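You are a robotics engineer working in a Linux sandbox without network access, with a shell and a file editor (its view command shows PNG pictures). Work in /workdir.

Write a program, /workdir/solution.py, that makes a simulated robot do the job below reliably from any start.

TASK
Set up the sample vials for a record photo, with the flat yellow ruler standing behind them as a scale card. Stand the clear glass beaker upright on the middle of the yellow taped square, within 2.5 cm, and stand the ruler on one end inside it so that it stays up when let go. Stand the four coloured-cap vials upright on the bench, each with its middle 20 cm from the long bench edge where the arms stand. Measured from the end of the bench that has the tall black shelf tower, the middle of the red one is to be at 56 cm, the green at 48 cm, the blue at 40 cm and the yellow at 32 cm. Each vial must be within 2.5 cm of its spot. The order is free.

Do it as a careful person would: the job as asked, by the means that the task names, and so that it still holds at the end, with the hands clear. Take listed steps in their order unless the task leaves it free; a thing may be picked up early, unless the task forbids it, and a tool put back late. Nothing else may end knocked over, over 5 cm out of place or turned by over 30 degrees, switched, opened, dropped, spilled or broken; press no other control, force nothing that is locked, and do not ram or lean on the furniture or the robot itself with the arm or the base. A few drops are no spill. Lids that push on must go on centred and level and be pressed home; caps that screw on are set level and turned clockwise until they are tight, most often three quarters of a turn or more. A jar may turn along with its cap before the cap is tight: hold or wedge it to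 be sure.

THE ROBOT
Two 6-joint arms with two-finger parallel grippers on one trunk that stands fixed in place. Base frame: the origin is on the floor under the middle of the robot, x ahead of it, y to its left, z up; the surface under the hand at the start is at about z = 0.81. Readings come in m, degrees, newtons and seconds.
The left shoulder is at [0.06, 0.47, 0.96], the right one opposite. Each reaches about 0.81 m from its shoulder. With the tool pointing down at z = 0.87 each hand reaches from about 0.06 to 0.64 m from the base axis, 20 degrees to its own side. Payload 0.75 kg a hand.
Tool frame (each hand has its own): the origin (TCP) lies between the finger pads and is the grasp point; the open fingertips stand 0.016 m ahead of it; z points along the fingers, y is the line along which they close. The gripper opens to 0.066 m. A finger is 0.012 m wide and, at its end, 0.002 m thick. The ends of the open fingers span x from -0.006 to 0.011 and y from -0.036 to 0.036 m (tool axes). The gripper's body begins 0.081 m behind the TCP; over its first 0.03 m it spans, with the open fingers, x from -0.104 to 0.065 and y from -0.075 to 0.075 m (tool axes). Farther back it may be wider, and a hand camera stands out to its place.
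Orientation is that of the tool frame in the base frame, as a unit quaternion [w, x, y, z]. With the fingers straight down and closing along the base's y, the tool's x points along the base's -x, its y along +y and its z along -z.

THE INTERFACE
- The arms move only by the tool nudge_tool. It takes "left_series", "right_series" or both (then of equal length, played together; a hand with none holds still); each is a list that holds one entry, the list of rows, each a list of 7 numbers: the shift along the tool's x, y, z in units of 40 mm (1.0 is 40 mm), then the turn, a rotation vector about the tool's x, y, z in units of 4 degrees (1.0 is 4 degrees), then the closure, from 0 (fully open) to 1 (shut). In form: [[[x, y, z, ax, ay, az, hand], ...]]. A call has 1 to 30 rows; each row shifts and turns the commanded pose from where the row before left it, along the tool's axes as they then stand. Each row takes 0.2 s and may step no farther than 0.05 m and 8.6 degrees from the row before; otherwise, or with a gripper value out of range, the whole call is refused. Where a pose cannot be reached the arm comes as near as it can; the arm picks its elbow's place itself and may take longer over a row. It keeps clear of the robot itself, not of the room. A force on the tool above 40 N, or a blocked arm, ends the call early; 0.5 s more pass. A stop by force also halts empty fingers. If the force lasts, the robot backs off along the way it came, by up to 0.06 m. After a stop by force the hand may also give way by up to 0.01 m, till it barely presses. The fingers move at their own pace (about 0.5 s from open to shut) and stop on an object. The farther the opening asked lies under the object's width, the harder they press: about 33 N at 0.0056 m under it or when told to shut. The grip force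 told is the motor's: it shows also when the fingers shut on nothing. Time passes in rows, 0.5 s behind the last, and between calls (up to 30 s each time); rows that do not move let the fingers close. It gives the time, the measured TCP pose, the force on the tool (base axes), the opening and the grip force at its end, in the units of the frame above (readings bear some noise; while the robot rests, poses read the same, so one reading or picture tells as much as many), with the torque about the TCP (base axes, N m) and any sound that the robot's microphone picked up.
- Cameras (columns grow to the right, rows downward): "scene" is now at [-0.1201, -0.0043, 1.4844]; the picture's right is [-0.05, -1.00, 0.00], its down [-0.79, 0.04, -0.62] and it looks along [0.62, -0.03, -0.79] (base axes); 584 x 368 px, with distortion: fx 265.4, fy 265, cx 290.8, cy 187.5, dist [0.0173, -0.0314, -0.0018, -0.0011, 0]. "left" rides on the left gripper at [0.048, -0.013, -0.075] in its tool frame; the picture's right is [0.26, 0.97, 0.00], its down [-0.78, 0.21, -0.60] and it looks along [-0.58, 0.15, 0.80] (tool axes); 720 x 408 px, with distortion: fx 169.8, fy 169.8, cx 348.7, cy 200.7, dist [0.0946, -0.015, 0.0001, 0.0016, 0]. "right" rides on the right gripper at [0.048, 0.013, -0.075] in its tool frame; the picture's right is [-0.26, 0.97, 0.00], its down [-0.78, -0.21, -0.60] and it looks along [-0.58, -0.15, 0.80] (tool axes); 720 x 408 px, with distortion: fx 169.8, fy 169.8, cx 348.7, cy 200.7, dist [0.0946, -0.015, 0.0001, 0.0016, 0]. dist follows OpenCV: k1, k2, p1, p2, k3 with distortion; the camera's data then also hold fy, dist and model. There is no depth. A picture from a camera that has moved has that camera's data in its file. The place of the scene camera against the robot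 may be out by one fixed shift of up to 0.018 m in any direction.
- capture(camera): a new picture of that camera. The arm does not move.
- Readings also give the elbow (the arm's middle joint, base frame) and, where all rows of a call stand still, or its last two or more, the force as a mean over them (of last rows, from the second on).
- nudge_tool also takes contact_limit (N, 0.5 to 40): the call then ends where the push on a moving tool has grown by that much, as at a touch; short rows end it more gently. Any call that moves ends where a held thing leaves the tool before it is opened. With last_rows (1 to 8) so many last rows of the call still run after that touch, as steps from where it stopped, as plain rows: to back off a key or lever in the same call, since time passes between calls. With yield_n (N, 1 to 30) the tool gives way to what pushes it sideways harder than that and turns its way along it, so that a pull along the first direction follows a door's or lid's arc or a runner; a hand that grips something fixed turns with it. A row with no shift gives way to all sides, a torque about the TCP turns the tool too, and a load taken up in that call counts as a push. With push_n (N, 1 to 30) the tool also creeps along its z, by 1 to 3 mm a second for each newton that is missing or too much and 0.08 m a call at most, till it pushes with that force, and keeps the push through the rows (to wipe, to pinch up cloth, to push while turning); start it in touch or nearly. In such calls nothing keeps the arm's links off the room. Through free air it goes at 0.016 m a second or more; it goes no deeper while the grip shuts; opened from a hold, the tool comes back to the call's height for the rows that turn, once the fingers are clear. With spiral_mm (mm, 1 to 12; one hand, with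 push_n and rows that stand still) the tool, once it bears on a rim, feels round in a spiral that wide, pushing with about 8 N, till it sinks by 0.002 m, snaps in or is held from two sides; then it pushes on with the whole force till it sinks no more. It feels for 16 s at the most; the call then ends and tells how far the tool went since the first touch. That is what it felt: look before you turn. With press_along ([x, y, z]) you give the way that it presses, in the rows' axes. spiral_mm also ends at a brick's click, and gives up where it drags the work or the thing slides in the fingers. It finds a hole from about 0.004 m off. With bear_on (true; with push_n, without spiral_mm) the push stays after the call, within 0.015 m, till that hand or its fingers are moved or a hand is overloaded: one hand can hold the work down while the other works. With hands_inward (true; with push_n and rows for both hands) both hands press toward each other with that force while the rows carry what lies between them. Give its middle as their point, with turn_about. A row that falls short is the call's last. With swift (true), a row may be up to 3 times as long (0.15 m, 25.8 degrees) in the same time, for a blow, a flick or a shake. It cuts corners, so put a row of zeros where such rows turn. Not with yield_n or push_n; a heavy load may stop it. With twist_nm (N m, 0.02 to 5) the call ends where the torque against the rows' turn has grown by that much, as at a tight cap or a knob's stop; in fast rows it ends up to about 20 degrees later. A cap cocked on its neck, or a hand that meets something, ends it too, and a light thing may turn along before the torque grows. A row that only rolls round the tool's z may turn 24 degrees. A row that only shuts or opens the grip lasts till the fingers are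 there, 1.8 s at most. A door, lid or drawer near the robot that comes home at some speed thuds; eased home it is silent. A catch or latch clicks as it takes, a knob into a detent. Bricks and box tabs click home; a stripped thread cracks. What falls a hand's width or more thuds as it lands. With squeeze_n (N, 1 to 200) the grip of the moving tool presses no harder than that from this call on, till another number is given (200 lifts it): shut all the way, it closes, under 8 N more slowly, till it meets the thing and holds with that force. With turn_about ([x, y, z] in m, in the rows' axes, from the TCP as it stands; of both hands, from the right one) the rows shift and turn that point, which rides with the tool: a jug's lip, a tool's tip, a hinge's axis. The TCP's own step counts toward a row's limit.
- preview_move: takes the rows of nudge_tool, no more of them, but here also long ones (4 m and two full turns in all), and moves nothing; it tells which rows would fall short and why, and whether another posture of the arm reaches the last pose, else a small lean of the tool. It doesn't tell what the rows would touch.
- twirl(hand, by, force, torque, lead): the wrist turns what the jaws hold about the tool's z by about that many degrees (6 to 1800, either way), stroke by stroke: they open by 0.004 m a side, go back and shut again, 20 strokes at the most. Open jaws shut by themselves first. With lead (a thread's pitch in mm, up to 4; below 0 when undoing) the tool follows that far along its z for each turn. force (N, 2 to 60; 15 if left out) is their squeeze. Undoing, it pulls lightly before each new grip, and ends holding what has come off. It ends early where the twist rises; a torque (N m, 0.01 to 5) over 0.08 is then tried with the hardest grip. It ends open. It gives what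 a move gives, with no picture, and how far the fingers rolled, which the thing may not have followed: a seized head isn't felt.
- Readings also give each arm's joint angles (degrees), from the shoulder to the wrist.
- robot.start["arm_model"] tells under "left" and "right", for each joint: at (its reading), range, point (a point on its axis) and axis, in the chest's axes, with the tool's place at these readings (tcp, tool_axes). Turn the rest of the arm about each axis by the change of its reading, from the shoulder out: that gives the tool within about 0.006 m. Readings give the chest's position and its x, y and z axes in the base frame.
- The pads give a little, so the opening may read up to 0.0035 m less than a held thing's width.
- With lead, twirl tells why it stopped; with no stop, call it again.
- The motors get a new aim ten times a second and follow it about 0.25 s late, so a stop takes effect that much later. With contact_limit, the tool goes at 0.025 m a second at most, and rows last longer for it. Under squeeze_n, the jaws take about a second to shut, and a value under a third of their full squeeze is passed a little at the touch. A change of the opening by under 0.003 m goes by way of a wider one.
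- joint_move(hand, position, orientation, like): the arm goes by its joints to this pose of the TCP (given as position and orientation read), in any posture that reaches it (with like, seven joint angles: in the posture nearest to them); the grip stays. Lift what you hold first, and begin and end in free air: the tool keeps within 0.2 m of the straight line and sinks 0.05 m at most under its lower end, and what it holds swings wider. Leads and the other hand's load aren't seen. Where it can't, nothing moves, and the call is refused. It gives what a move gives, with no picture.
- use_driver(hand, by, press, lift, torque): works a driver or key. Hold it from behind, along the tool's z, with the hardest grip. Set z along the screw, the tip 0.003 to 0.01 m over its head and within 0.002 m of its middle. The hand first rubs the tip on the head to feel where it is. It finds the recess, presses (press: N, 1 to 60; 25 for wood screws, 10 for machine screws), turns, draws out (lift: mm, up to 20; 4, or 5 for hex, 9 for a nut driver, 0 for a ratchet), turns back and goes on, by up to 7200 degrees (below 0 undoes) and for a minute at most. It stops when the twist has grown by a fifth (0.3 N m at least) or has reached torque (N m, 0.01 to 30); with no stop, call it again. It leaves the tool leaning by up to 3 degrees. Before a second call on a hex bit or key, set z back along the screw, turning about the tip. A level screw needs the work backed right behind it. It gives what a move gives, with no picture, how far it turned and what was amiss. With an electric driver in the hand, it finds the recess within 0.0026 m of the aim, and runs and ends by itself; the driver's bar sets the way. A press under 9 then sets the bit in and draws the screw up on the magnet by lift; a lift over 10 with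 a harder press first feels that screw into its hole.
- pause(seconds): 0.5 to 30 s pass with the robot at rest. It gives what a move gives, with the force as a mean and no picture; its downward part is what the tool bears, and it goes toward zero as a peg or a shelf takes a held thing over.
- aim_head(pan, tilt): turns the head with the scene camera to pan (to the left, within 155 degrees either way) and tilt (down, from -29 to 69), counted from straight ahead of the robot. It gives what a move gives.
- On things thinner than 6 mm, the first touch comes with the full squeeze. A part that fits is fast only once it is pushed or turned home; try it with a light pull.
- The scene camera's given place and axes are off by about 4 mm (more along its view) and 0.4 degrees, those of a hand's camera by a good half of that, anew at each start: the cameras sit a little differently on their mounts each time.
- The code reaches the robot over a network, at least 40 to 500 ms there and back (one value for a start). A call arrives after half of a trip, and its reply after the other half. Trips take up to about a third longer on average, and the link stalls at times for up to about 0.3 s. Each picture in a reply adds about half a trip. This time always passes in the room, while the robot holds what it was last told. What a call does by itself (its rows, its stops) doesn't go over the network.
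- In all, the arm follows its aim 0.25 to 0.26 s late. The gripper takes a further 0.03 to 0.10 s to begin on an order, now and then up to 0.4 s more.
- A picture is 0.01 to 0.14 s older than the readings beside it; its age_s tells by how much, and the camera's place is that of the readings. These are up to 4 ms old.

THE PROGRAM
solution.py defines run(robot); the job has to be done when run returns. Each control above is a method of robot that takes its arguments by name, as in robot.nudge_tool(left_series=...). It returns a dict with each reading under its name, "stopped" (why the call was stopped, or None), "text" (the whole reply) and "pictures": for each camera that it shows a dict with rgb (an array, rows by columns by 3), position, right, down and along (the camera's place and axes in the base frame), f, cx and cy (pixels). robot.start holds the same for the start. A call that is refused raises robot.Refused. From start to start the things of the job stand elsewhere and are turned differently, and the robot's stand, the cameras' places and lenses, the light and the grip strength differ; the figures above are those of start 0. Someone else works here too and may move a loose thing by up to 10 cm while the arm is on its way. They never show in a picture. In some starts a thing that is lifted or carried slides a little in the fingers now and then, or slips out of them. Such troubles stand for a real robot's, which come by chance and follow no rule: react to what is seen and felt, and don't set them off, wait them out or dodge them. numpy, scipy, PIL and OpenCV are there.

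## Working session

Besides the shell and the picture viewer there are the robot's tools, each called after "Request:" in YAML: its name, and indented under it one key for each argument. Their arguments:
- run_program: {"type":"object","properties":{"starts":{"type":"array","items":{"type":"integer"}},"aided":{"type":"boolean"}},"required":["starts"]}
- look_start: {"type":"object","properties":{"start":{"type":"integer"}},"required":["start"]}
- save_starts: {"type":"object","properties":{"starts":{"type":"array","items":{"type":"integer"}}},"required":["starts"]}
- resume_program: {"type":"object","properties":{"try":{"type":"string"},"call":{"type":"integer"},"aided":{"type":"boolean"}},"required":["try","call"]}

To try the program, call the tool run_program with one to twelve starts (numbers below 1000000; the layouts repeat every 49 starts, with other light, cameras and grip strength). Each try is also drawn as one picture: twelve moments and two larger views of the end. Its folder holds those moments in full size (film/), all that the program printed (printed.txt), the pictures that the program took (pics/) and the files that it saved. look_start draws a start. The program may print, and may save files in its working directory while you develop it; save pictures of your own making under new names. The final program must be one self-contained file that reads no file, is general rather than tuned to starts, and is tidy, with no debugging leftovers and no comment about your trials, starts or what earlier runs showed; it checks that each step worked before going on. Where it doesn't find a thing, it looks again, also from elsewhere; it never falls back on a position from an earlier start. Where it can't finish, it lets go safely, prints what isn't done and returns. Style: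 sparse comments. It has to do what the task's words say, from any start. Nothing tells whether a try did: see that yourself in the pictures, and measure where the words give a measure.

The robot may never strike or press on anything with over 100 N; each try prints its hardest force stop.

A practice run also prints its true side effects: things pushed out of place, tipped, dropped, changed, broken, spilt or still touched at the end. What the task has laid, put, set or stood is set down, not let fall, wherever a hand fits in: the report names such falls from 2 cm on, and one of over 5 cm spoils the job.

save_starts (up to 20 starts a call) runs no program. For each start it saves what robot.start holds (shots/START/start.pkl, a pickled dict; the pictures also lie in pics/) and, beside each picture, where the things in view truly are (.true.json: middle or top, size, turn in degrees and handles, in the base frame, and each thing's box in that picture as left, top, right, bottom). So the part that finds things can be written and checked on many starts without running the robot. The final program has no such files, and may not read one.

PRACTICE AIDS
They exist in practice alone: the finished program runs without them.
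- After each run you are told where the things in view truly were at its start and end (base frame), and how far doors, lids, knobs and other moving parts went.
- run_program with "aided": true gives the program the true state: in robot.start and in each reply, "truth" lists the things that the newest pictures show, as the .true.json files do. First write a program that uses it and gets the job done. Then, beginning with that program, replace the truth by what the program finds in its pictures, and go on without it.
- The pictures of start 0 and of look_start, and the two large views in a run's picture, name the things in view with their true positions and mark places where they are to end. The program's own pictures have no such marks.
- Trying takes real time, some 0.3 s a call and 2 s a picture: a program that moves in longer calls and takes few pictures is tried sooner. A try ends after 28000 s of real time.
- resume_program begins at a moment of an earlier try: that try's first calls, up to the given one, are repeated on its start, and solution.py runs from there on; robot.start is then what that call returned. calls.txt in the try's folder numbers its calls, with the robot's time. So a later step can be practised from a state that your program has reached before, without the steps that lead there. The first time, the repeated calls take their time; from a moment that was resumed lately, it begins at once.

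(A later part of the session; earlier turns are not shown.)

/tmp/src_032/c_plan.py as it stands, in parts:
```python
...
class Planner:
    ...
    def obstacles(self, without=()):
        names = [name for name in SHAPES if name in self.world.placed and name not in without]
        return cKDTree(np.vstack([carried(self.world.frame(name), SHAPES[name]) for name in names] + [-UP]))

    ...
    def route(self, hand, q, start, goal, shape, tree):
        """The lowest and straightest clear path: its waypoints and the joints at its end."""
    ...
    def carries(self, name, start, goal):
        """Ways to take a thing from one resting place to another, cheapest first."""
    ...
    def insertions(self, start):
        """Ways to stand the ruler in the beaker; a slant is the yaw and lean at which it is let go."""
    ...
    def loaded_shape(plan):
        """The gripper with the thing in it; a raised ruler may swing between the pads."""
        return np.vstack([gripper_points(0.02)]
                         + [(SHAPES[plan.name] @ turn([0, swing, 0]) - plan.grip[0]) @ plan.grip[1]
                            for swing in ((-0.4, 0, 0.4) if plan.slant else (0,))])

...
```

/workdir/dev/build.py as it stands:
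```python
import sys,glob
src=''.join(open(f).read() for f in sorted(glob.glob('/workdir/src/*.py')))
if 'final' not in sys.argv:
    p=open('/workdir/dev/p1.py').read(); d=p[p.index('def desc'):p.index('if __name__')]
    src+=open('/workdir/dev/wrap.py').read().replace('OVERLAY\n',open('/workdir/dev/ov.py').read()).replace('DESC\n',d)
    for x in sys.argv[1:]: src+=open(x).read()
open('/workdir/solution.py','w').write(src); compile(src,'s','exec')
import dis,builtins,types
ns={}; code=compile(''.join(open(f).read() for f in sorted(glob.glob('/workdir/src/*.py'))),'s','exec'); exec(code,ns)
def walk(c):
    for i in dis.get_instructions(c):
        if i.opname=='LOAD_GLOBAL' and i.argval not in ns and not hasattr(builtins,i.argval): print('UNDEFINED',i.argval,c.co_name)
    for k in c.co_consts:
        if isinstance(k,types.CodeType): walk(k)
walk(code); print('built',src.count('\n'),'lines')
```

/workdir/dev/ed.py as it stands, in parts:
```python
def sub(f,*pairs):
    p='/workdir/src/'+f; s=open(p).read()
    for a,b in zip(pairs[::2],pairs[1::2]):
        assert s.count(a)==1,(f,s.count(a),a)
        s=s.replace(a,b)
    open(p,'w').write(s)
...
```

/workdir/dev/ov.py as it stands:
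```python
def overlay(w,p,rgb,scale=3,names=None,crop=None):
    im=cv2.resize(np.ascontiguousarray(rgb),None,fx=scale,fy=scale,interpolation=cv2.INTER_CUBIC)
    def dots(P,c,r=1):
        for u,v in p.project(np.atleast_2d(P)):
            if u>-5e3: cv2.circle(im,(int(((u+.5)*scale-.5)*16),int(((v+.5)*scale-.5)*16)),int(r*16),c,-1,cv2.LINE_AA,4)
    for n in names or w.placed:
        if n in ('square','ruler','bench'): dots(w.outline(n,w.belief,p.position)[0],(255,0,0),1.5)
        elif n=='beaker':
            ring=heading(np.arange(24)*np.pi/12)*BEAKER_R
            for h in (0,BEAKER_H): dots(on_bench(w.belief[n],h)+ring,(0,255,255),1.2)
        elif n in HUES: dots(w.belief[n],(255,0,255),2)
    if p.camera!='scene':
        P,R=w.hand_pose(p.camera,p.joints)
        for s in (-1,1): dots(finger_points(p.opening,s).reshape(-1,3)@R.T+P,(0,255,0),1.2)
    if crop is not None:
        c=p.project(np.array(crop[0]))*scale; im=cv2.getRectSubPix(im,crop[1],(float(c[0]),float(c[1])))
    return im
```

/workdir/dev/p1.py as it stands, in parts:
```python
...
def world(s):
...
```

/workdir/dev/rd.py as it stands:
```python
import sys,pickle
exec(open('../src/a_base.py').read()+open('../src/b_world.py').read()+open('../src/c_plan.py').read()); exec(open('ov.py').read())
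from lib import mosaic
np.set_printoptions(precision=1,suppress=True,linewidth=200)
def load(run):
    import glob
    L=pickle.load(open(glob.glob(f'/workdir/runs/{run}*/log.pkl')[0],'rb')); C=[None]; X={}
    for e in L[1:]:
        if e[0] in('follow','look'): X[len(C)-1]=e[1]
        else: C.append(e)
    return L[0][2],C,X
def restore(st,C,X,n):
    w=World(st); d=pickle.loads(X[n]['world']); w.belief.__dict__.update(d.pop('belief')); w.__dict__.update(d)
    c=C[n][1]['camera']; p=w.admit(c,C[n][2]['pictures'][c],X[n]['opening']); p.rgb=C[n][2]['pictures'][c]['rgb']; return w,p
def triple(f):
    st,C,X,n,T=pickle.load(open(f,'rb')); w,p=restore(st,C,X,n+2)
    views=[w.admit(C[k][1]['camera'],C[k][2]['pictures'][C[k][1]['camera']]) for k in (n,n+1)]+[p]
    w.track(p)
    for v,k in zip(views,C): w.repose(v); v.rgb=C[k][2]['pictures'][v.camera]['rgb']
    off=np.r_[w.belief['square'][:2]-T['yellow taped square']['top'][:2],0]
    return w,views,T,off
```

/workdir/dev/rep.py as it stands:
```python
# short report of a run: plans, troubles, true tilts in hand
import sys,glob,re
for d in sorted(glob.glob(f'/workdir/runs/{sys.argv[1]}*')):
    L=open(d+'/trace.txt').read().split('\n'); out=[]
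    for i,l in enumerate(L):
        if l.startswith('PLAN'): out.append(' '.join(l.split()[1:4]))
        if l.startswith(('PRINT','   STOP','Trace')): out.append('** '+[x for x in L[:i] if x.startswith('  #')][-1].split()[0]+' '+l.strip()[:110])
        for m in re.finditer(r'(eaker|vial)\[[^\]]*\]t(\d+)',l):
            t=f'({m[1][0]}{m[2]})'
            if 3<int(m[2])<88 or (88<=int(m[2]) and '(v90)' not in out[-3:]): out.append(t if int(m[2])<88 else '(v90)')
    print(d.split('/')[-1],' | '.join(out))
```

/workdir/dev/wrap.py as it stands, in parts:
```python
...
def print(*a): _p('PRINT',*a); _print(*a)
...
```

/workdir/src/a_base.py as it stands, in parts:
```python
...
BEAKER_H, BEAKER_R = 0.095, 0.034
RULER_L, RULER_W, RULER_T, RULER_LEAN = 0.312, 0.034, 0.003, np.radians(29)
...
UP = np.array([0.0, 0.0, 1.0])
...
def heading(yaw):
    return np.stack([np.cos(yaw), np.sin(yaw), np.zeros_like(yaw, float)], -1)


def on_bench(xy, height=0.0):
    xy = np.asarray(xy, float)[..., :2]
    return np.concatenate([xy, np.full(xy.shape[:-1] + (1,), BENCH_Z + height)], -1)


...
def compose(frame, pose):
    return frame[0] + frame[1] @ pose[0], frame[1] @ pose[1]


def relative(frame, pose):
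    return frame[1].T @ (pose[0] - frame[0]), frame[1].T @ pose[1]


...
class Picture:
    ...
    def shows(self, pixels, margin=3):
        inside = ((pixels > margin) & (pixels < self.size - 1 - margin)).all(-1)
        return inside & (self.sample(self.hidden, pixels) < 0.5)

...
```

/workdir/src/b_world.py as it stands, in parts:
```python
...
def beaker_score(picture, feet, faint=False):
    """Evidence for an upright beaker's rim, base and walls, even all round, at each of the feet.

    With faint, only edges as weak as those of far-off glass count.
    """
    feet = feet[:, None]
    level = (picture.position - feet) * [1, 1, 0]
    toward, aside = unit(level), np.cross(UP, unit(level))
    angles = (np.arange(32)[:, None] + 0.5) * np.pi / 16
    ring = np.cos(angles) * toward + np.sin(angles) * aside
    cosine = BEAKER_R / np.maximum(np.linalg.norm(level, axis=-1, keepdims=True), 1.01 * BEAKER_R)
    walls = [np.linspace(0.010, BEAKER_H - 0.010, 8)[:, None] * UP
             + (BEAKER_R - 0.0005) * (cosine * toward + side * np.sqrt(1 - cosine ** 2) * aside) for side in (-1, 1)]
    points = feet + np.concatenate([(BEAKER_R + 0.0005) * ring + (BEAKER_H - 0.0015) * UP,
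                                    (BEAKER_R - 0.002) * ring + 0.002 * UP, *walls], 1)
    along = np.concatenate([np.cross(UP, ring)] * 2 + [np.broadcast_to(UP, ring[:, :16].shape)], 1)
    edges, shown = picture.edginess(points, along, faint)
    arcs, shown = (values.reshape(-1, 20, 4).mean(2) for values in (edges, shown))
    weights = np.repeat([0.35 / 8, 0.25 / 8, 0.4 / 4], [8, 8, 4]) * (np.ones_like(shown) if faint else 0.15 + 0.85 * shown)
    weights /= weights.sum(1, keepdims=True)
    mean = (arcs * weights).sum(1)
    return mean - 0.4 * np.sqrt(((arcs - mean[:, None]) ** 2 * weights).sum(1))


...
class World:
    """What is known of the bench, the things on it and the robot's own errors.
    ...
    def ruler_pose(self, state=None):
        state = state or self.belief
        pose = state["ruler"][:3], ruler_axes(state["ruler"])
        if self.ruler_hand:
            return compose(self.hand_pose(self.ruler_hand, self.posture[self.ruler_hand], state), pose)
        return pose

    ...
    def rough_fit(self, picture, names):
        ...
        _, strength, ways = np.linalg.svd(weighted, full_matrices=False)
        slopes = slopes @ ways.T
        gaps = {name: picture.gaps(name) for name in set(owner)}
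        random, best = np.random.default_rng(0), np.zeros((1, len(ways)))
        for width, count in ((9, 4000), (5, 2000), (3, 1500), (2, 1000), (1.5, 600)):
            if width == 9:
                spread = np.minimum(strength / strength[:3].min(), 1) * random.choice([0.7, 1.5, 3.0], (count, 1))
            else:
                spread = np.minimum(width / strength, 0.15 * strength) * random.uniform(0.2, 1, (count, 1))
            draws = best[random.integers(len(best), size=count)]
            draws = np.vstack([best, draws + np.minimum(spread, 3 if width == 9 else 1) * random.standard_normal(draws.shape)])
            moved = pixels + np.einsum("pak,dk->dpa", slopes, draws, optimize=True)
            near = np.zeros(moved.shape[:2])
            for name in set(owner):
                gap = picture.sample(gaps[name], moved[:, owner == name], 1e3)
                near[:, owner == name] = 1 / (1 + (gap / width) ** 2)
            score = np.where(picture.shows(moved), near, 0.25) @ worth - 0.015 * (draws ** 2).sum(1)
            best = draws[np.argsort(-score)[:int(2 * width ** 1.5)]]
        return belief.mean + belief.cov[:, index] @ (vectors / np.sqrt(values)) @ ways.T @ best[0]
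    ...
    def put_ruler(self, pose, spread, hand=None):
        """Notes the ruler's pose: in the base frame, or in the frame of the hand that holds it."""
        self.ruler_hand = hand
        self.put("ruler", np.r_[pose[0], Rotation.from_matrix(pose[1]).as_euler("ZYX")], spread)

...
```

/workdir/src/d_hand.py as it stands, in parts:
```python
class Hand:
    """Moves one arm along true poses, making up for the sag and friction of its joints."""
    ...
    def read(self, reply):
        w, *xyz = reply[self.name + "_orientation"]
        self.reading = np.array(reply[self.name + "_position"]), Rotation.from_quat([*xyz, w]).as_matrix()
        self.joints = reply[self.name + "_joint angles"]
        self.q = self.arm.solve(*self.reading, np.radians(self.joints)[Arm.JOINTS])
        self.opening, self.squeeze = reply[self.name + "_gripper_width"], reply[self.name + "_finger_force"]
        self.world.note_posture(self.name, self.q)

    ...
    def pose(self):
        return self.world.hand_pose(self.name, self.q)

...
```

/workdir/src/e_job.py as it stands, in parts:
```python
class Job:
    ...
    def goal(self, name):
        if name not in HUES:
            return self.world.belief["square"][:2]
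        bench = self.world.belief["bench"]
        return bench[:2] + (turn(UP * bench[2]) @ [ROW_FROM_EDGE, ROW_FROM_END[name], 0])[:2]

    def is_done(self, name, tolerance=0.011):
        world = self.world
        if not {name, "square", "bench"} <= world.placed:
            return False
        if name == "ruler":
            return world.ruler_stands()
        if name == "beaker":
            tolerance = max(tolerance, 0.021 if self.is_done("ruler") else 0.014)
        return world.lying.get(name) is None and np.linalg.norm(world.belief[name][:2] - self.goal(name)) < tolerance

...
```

```bash
cd /workdir/dev; python3 rep.py 036 | cut -c1-330; for s in 157 164; do grep -B7 -A16 "STOP" ../runs/036_start$s/trace.txt | grep -v "^left_[fgje]\|^right\|^left_o\|T $\|see " | cut -c1-200; done
```

```text
036_start148 be:r c4.0 t50 | ru:l c3.0 t8 | bl:r c0.3 t28 | ye:r c0.0 t20 | gr:l c0.1 t28 | re:l c0.0 t20 | NONE | ** #158 PRINT everything is in place
036_start157 be:r c4.3 t50 | ru:l c2.5 t4 | ** #43 STOP time_s: 102.3 | ** #43 PRINT ruler: the left arm was stopped: stopped in row 14 (left hand): the held thing left the tool; the comman | ru:l c7.4 t4 | ** #62 STOP time_s: 144.0 | ** #62 PRINT ruler: the left arm was stopped: stopped in row 12 (left hand): the held thing lef
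036_start158 be:r c5.8 t56 | ru:r c0.5 t0 | bl:r c0.1 t20 | ye:r c0.0 t20 | gr:r c3.4 t40 | re:r c0.9 t35 | NONE | ** #154 PRINT everything is in place
036_start159 be:r c2.3 t43 | be:l c1.5 t35 | ru:l c0.1 t0 | bl:l c1.2 t40 | ye:r c0.2 t28 | gr:l c0.1 t20 | re:l c0.1 t10 | NONE | ** #182 PRINT everything is in place
036_start160 be:l c3.0 t50 | ru:l c0.9 t4 | bl:r c0.6 t35 | ye:r c0.0 t20 | gr:l c0.0 t20 | re:l c0.0 t20 | NONE | ** #155 PRINT everything is in place
036_start161 be:r c3.8 t50 | ru:r c3.7 t12 | bl:r c0.2 t20 | ye:r c0.0 t20 | gr:l c0.1 t28 | re:l c0.0 t20 | NONE | ** #156 PRINT everything is in place
036_start162 be:l c5.9 t56 | ru:l c1.8 t4 | bl:r c0.6 t35 | ye:r c0.0 t20 | gr:l c0.0 t20 | re:l c0.0 t20 | NONE | ** #157 PRINT everything is in place
036_start163 be:l c5.2 t56 | ru:l c1.6 t4 | bl:r c0.6 t35 | ye:r c0.0 t20 | gr:l c0.0 t20 | re:l c0.1 t20 | NONE | ** #154 PRINT everything is in place
036_start164 be:r c6.7 t56 | (e5) | ru:l c1.6 t4 | ** #48 STOP time_s: 117.7 | ** #48 PRINT ruler: the left arm was stopped: stopped in row 15 (left hand): the held thing left the tool; the comman | ru:l c0.5 t0 | ru:l c1.6 t4 | bl:r c0.6 t28 | ye:r c0.0 t20 | gr:l c0.0 t20 | re:l c0.1 t10 | NONE | ** #201 PRINT everything is in
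036_start165 be:r c4.1 t50 | ru:l c2.8 t4 | bl:r c0.3 t28 | ye:r c0.0 t20 | gr:l c0.3 t28 | re:l c0.1 t20 | NONE | ** #153 PRINT everything is in place
036_start166 be:r c6.5 t56 | (e4) | ru:l c1.9 t4 | bl:r c0.6 t35 | ye:r c0.0 t20 | gr:l c0.0 t20 | re:l c0.0 t20 | NONE | ** #159 PRINT everything is in place
  #38 l to [322.  64. 871.] err [-0.2  0.6 -2.8] rot 0.2 F [-1.  1. -3.] w 56.2 (0.008, 0.7)
  #39 l to [322.  64. 838.] err [ 0.2 -0.1 -0.5] rot 0.4 F [-2.  2. -3.] w 56.2 (0.008,)
  #41 l to [322.  64. 836.] err [-0.1  0.1  0.8] rot 0.1 F [ 1. -1. -1.] w 56.2 (0.008, 0.7)
  #42 l to [322.  64. 820.] err [ 0.7 -0.4  9.5] rot 0.8 F [-2.  5. 10.] w 56.5 (0.005, 0.0)
  #43 l jaws 0.0 -> 32.6 32.4 [322.8  62.4 830.7]
   STOP time_s: 102.3
left_position: [0.3484, 0.0572, 0.922]
left_contact_force: [-6.1, 10.0, 0.5]
PRINT ruler: the left arm was stopped: stopped in row 14 (left hand): the held thing left the tool; the commanded pose is now the measured one
  #45 l jaws 0.056 -> 56.2 0.2 [357.3  63.8 922.7]
  #46 l to [328.  79. 973.] err [ 2.7 -3.5  4.2] rot 1.5 F [ 4. -8.  2.] w 56.2 (0.008,)
  #47 l to [ 300.  410. 1070.] err [ 1.7 -0.9  0.6] rot 1.4 F [9. 3. 6.] w 56.2 (0.03,)
  #49 l jaws 0.066 -> 66.1 0.0 [ 300.9  411.7 1069.4]
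--
  #58 l to [362.  55. 871.] err [ 0.3  0.6 -1.2] rot 0.3 F [-5.  7. -5.] w 56.0 (0.008, 0.7)
  #59 l to [362.  55. 838.] err [ 0.2  1.1 -1.5] rot 0.2 F [-2.  3. -4.] w 56.0 (0.008,)
  #61 l to [362.  55. 820.] err [0.1 0.7 9.5] rot 0.9 F [-6.  8.  9.] w 55.3 (0.005, 0.0)
  #62 l jaws 0.0 -> 33.1 32.3 [361.7  54.7 830.4]
   STOP time_s: 144.0
left_position: [0.3394, 0.0582, 0.9485]
left_contact_force: [-5.1, 9.4, 0.5]
PRINT ruler: the left arm was stopped: stopped in row 12 (left hand): the held thing left the tool; the commanded pose is now the measured one
  #64 l jaws 0.056 -> 55.6 0.0 [350.8  61.4 956.5]
  #65 l to [308.  84. 992.] err [ 1.3 -3.1  8. ] rot 1.2 F [-0. -3. -1.] w 55.6 (0.008,)
  #66 l to [ 300.  410. 1070.] err [0.5 0.1 4.8] rot 0.8 F [1. 2. 5.] w 55.6 (0.03,)
  #68 l jaws 0.066 -> 65.8 0.1 [ 299.5  410.5 1070.3]
--
  #78 l to [361.  55. 839.] err [ 1.3  0.7 -0.4] rot 0.4 F [ 1.  0. -2.] w 55.3 (0.008,)
  #80 l to [360.  55. 837.] err [0.6 0.5 0.9] rot 0.1 F [-5.  9. -2.] w 55.3 (0.008, 0.7)
  #81 l to [360.  55. 821.] err [ 0.6 -0.1  9.6] rot 0.6 F [-5.  9.  8.] w 55.1 (0.005, 0.0)
  #82 l jaws 0.0 -> 32.6 32.4 [361.2  55.5 830.6]
  #83 l to [346.  58. 856.] err [-2.  -0.3  0.1] rot 0.1 F [-5.  6. -3.] w 32.6 (0.008,)
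   STOP time_s: 194.7
left_position: [0.3388, 0.0482, 0.858]
left_contact_force: [-5.5, 11.2, -1.4]
PRINT ruler: the left arm was stopped: stopped in row 5 (left hand): the held thing left the tool; the commanded pose is now the measured one
  #85 l jaws 0.056 -> 56.0 0.0 [343.5  57.3 860.1]
  #86 l to [335.  63. 919.] err [ 0.4 -3.5 10.2] rot 1.2 F [-2.  1. -2.] w 56.0 (0.008,)
  #87 l to [ 300.  410. 1070.] err [-0.9  0.5 -0.5] rot 0.9 F [6. 1. 1.] w 56.0 (0.03,)
  #89 l jaws 0.066 -> 65.8 0.0 [ 298.5  411.2 1067.9]
  #44 l to [288.  77. 871.] err [-0.1 -0.3 -1.9] rot 0.1 F [-1.  2. -4.] w 56.3 (0.008, 0.7)
  #45 l to [288.  77. 838.] err [-0.3  0.2 -1.2] rot 0.2 F [-0. -0. -2.] w 56.3 (0.008,)
  #47 l to [287.  77. 820.] err [0.7 0.6 7.8] rot 0.4 F [ 0.  1. 11.] w 57.1 (0.005, 0.0)
  #48 l jaws 0.0 -> 33.0 20.7 [287.4  77.  828.3]
   STOP time_s: 117.7
left_position: [0.3452, 0.0807, 0.9169]
left_contact_force: [-7.2, 11.9, 0.7]
PRINT ruler: the left arm was stopped: stopped in row 15 (left hand): the held thing left the tool; the commanded pose is now the measured one
  #50 l jaws 0.056 -> 56.0 0.0 [347.6  79.  920.6]
  #51 l to [319.  94. 971.] err [ 2.1 -1.   5. ] rot 1.0 F [ 2. -4.  0.] w 56.0 (0.008,)
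  #52 l to [ 300.  410. 1070.] err [ 1.1 -0.3  1.1] rot 1.0 F [ 2. -0. -2.] w 56.0 (0.03,)
  #54 l jaws 0.066 -> 65.9 0.2 [ 299.   410.7 1067.8]
```

```bash
cd /workdir/dev; cat > i4.py <<'E'
from rd import *
exec(open('../src/d_hand.py').read())
for run in ('036_start157','036_start164','032_start52'):
    st,C,X=load(run)
    for n in range(1,len(C)):
        o=C[n][2]
        if o.get('stopped') and 'left the tool' in o['stopped']:
            m=max(k for k in X if k<n and 'world' in X[k]); wd=pickle.loads(X[m]['world']); w=World(st); w.belief.__dict__.update(wd.pop('belief')); w.__dict__.update(wd)
            k=list(C[n][1])[0]; h=k.split('_')[0]
            class R: start=C[n-1][2]
            H=Hand(R,w,h); p0=H.pose; grip=relative(p0,w.ruler_pose()); H.read(o); r=compose(H.pose,grip)
            ends=[r[0]+s*RULER_L/2*r[1][:,0] for s in(-1,1)]
            T=[t for k in range(n,n+12) if k<len(C) and C[k][0]=='capture' for t in C[k][2]['truth'] if t['name']=='ruler']
            print(run,n,o['stopped'][:20],'rows',len(C[n][1][k][0]),'w',C[n-1][2][h+'_gripper_width'],'pitch %.0f'%np.degrees(np.arcsin(abs(r[1][2,0]))),'foot',(min(ends,key=lambda e:e[2])-[0,0,.81])*1e3,'before',w.ruler_pose()[0]*1e3,'after',T[0]['centre'],T[0].get('turn'))
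E
python3 i4.py
```

```text
036_start157 44 stopped in row 14 (l rows 24 w 0.0326 pitch 29 foot [243.3 125.7  19. ] before [321.7  62.9 811.5] after [0.36, 0.049, 0.811] None
036_start157 63 stopped in row 12 (l rows 19 w 0.0331 pitch 50 foot [271.3 100.5  13.5] before [362.7  54.2 811.5] after [0.361, 0.049, 0.811] None
036_start157 84 stopped in row 5 (le rows 23 w 0.0326 pitch 0 foot [233.8 143.9   2.7] before [362.8  54.4 811.5] after [0.338, 0.044, 0.811] None
036_start164 49 stopped in row 15 (l rows 25 w 0.033 pitch 28 foot [231.9 138.8  20.2] before [287.4  76.3 811.5] after [0.36, 0.077, 0.811] None
032_start52 33 stopped in row 9 (ri rows 9 w 0.0059 pitch 0 foot [364.  144.8  25.6] before [379.5 -10.8 811.5] after [0.38, -0.007, 0.811] None
032_start52 78 stopped in row 17 (r rows 25 w 0.0328 pitch 44 foot [303.8 -62.9  16.5] before [377.6 -11.7 811.5] after [0.439, -0.021, 0.811] None
032_start52 102 stopped in row 18 (r rows 25 w 0.0328 pitch 0 foot [ 339.7 -201.5    2.7] before [436.4 -25.6 811.5] after [0.384, -0.043, 0.811] None
```

```bash
cd /workdir/dev; grep -l "giving up" ../runs/*/printed.txt; python3 build.py final; awk 'length>116{print FILENAME":"FNR": "length": "$0}' ../src/*.py | cut -c1-200; python3 -m pyflakes ../solution.py 2>&1 | head; python3 - <<'E'
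import re,ast
s=open('/workdir/solution.py').read(); t=ast.parse(s)
names=[n.name for n in ast.walk(t) if isinstance(n,(ast.FunctionDef,ast.ClassDef))]+[x.id for n in t.body if isinstance(n,ast.Assign) for x in ast.walk(n.targets[0]) if isinstance(x,ast.Name)]
print([n for n in names if len(re.findall(r'\b'+n+r'\b',s))<2])
attrs=set(re.findall(r'self\.(\w+)',s)); print([a for a in attrs if len(re.findall(r'\.'+a+r'\b',s))<2 and 'def '+a not in s])
print([l for l in s.split('\n') if '#' in l])
E
```

```text
built 1679 lines
../src/a_base.py:309: 119:             contrast = cv2.morphologyEx(cv2.GaussianBlur(self.light, (0, 0), 1.2), cv2.MORPH_GRADIENT, np.ones((5, 5)))
../src/a_base.py:310: 120:             self.cache["grain"] = np.dstack([tensor[..., :2] / (tensor[..., 2:] + floor) * (1 - self.hidden[..., None]),
../src/b_world.py:3: 117: BEAKER_MARKS = np.vstack([BEAKER_R * heading(np.arange(4) * np.pi / 2) + BEAKER_H * UP, 0.5 * BEAKER_H * UP, 0 * UP])
../src/b_world.py:99: 117:              + (BEAKER_R - 0.0005) * (cosine * toward + side * np.sqrt(1 - cosine ** 2) * aside) for side in (-1, 1)]
../src/b_world.py:105: 123:     weights = np.repeat([0.35 / 8, 0.25 / 8, 0.4 / 4], [8, 8, 4]) * (np.ones_like(shown) if faint else 0.15 + 0.85 * shown)
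../src/b_world.py:309: 117:         weighted = (slopes * np.sqrt(worth * (0.05 + picture.shows(pixels)))[:, None, None]).reshape(-1, len(values))
../src/b_world.py:320: 127:             draws = np.vstack([best, draws + np.minimum(spread, 3 if width == 9 else 1) * random.standard_normal(draws.shape)])
../src/b_world.py:521: 118:         points = on_bench(self.belief["square"]) + distances[:, None, None] * out + np.outer(spans, np.cross(UP, out))
../src/b_world.py:525: 117:         rise = np.clip(np.minimum(outer, beyond) - inner, 0, 1) * picture.shows(pixels[0]) * picture.shows(pixels[1])
../src/c_plan.py:71: 118:         corner = np.array([0.42 * depth * np.tan(np.radians(tilt + 11)), side * (BEAKER_R - 0.002), BEAKER_H - depth])
../src/c_plan.py:267: 120:             _, q = self.route(hand, q, lifting[-1], ending[0], self.loaded_shape(plan), self.obstacles(self.load(name)))
../src/c_plan.py:294: 120:             return self.insertions(frame) if name == "ruler" else self.carries(name, frame, (on_bench(goal), np.eye(3)))
../src/d_hand.py:66: 120:         behind = [pose for pose in self.trail[:np.argmin(misses)] if np.linalg.norm(pose[0] - self.trail[0][0]) > 0.012]
../src/e_job.py:72: 117:         return world.lying.get(name) is None and np.linalg.norm(world.belief[name][:2] - self.goal(name)) < tolerance
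../src/e_job.py:75: 117:         waypoints, _ = self.planner.route(hand.name, hand.q, hand.pose, goal, shape, self.planner.obstacles(without))
../src/e_job.py:170: 117:         world.put_ruler(relative(grip, (np.zeros(3), np.eye(3))), [0.006, 0.001, 0.001, 0.01, 0.05, 0.03], hand.name)
python3.13: No module named pyflakes
['__getitem__']
['SHOULDER_LAG_PER_M', 'LAG', 'MOST_MOVES', 'MOST_FAILURES']
['# Finger sections in the tool frame: z, x from, x to, then y from, y to beyond the pad.', '        # The dark bench sets the white balance; a hand that holds the ruler up does not see it.', '        # The search runs over standard deviations, along the directions that move the picture most.', '        else:  # only the first rise from the dark top counts, not those of legs and rails beyond it', 'PINCH_DRAW = 0.007  # how far a pinch of its wall draws the beaker toward the fingertips', '        if name == "yellow" and not there:  # its cap may merge with the tape or the ruler behind it', '        if "bench" in world.placed:  # its near edge shows truly only from above it']
```

```bash
cd /workdir/dev; python3 - <<'E'
from ed import *
sub('a_base.py','''            contrast = cv2.morphologyEx(cv2.GaussianBlur(self.light, (0, 0), 1.2), cv2.MORPH_GRADIENT, np.ones((5, 5)))
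            self.cache["grain"] = np.dstack([tensor[..., :2] / (tensor[..., 2:] + floor) * (1 - self.hidden[..., None]),
                                             np.clip((0.8 - contrast) / 0.3, 0, 1)])
''','''            direction = tensor[..., :2] / (tensor[..., 2:] + floor) * (1 - self.hidden[..., None])
            smooth = cv2.GaussianBlur(self.light, (0, 0), 1.2)
            contrast = cv2.morphologyEx(smooth, cv2.MORPH_GRADIENT, np.ones((5, 5)))
            self.cache["grain"] = np.dstack([direction, np.clip((0.8 - contrast) / 0.3, 0, 1)])
''')
sub('b_world.py','''BEAKER_MARKS = np.vstack([BEAKER_R * heading(np.arange(4) * np.pi / 2) + BEAKER_H * UP, 0.5 * BEAKER_H * UP, 0 * UP])''',
'''BEAKER_MARKS = np.vstack([BEAKER_R * heading(np.arange(4) * np.pi / 2) + BEAKER_H * UP,
                          0.5 * BEAKER_H * UP, 0 * UP])''',
'''    walls = [np.linspace(0.010, BEAKER_H - 0.010, 8)[:, None] * UP
             + (BEAKER_R - 0.0005) * (cosine * toward + side * np.sqrt(1 - cosine ** 2) * aside) for side in (-1, 1)]
''','''    walls = [np.linspace(0.010, BEAKER_H - 0.010, 8)[:, None] * UP
             + (BEAKER_R - 0.0005) * (cosine * toward + side * np.sqrt(1 - cosine ** 2) * aside)
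             for side in (-1, 1)]
''',
'''    weights = np.repeat([0.35 / 8, 0.25 / 8, 0.4 / 4], [8, 8, 4]) * (np.ones_like(shown) if faint else 0.15 + 0.85 * shown)
''','''    weights = np.ones_like(shown) if faint else 0.15 + 0.85 * shown
    weights = weights * np.repeat([0.35 / 8, 0.25 / 8, 0.4 / 4], [8, 8, 4])
''',
'''        weighted = (slopes * np.sqrt(worth * (0.05 + picture.shows(pixels)))[:, None, None]).reshape(-1, len(values))
        _, strength, ways = np.linalg.svd(weighted, full_matrices=False)
''','''        weighted = slopes * np.sqrt(worth * (0.05 + picture.shows(pixels)))[:, None, None]
        _, strength, ways = np.linalg.svd(weighted.reshape(-1, len(values)), full_matrices=False)
''',
'''                spread = np.minimum(width / strength, 0.15 * strength) * random.uniform(0.2, 1, (count, 1))
''','''                spread = np.minimum(width / strength, 0.15 * strength) * random.uniform(0.2, 1, (count, 1))
                spread = np.minimum(spread, 1)
''',
'''draws + np.minimum(spread, 3 if width == 9 else 1) * random''','''draws + spread * random''',
'''        points = on_bench(self.belief["square"]) + distances[:, None, None] * out + np.outer(spans, np.cross(UP, out))
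''','''        line = on_bench(self.belief["square"]) + np.outer(spans, np.cross(UP, out))
        points = line + distances[:, None, None] * out
''',
'''        rise = np.clip(np.minimum(outer, beyond) - inner, 0, 1) * picture.shows(pixels[0]) * picture.shows(pixels[1])
''','''        rise = np.clip(np.minimum(outer, beyond) - inner, 0, 1)
        rise *= picture.shows(pixels[0]) & picture.shows(pixels[1])
''')
sub('c_plan.py','''        corner = np.array([0.42 * depth * np.tan(np.radians(tilt + 11)), side * (BEAKER_R - 0.002), BEAKER_H - depth])
''','''        ahead = 0.42 * depth * np.tan(np.radians(tilt + 11))
        corner = np.array([ahead, side * (BEAKER_R - 0.002), BEAKER_H - depth])
''',
'''            _, q = self.route(hand, q, lifting[-1], ending[0], self.loaded_shape(plan), self.obstacles(self.load(name)))
''','''            tree = self.obstacles(self.load(name))
            _, q = self.route(hand, q, lifting[-1], ending[0], self.loaded_shape(plan), tree)
''',
'''            return self.insertions(frame) if name == "ruler" else self.carries(name, frame, (on_bench(goal), np.eye(3)))
''','''            if name == "ruler":
                return self.insertions(frame)
            return self.carries(name, frame, (on_bench(goal), np.eye(3)))
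''')
sub('d_hand.py','''        behind = [pose for pose in self.trail[:np.argmin(misses)] if np.linalg.norm(pose[0] - self.trail[0][0]) > 0.012]
''','''        behind = [pose for pose in self.trail[:np.argmin(misses)]
                  if np.linalg.norm(pose[0] - self.trail[0][0]) > 0.012]
''')
sub('e_job.py','''        return world.lying.get(name) is None and np.linalg.norm(world.belief[name][:2] - self.goal(name)) < tolerance
''','''        miss = np.linalg.norm(world.belief[name][:2] - self.goal(name))
        return world.lying.get(name) is None and miss < tolerance
''',
'''        waypoints, _ = self.planner.route(hand.name, hand.q, hand.pose, goal, shape, self.planner.obstacles(without))
''','''        tree = self.planner.obstacles(without)
        waypoints, _ = self.planner.route(hand.name, hand.q, hand.pose, goal, shape, tree)
''',
'''        world.put_ruler(relative(grip, (np.zeros(3), np.eye(3))), [0.006, 0.001, 0.001, 0.01, 0.05, 0.03], hand.name)
''','''        in_hand = relative(grip, (np.zeros(3), np.eye(3)))
        world.put_ruler(in_hand, [0.006, 0.001, 0.001, 0.01, 0.05, 0.03], hand.name)
''')
E
python3 build.py final; grep -n "truth\|open(\|pickle" ../solution.py; cp ../solution.py /tmp/final_a.py
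```

```text
built 1694 lines
```

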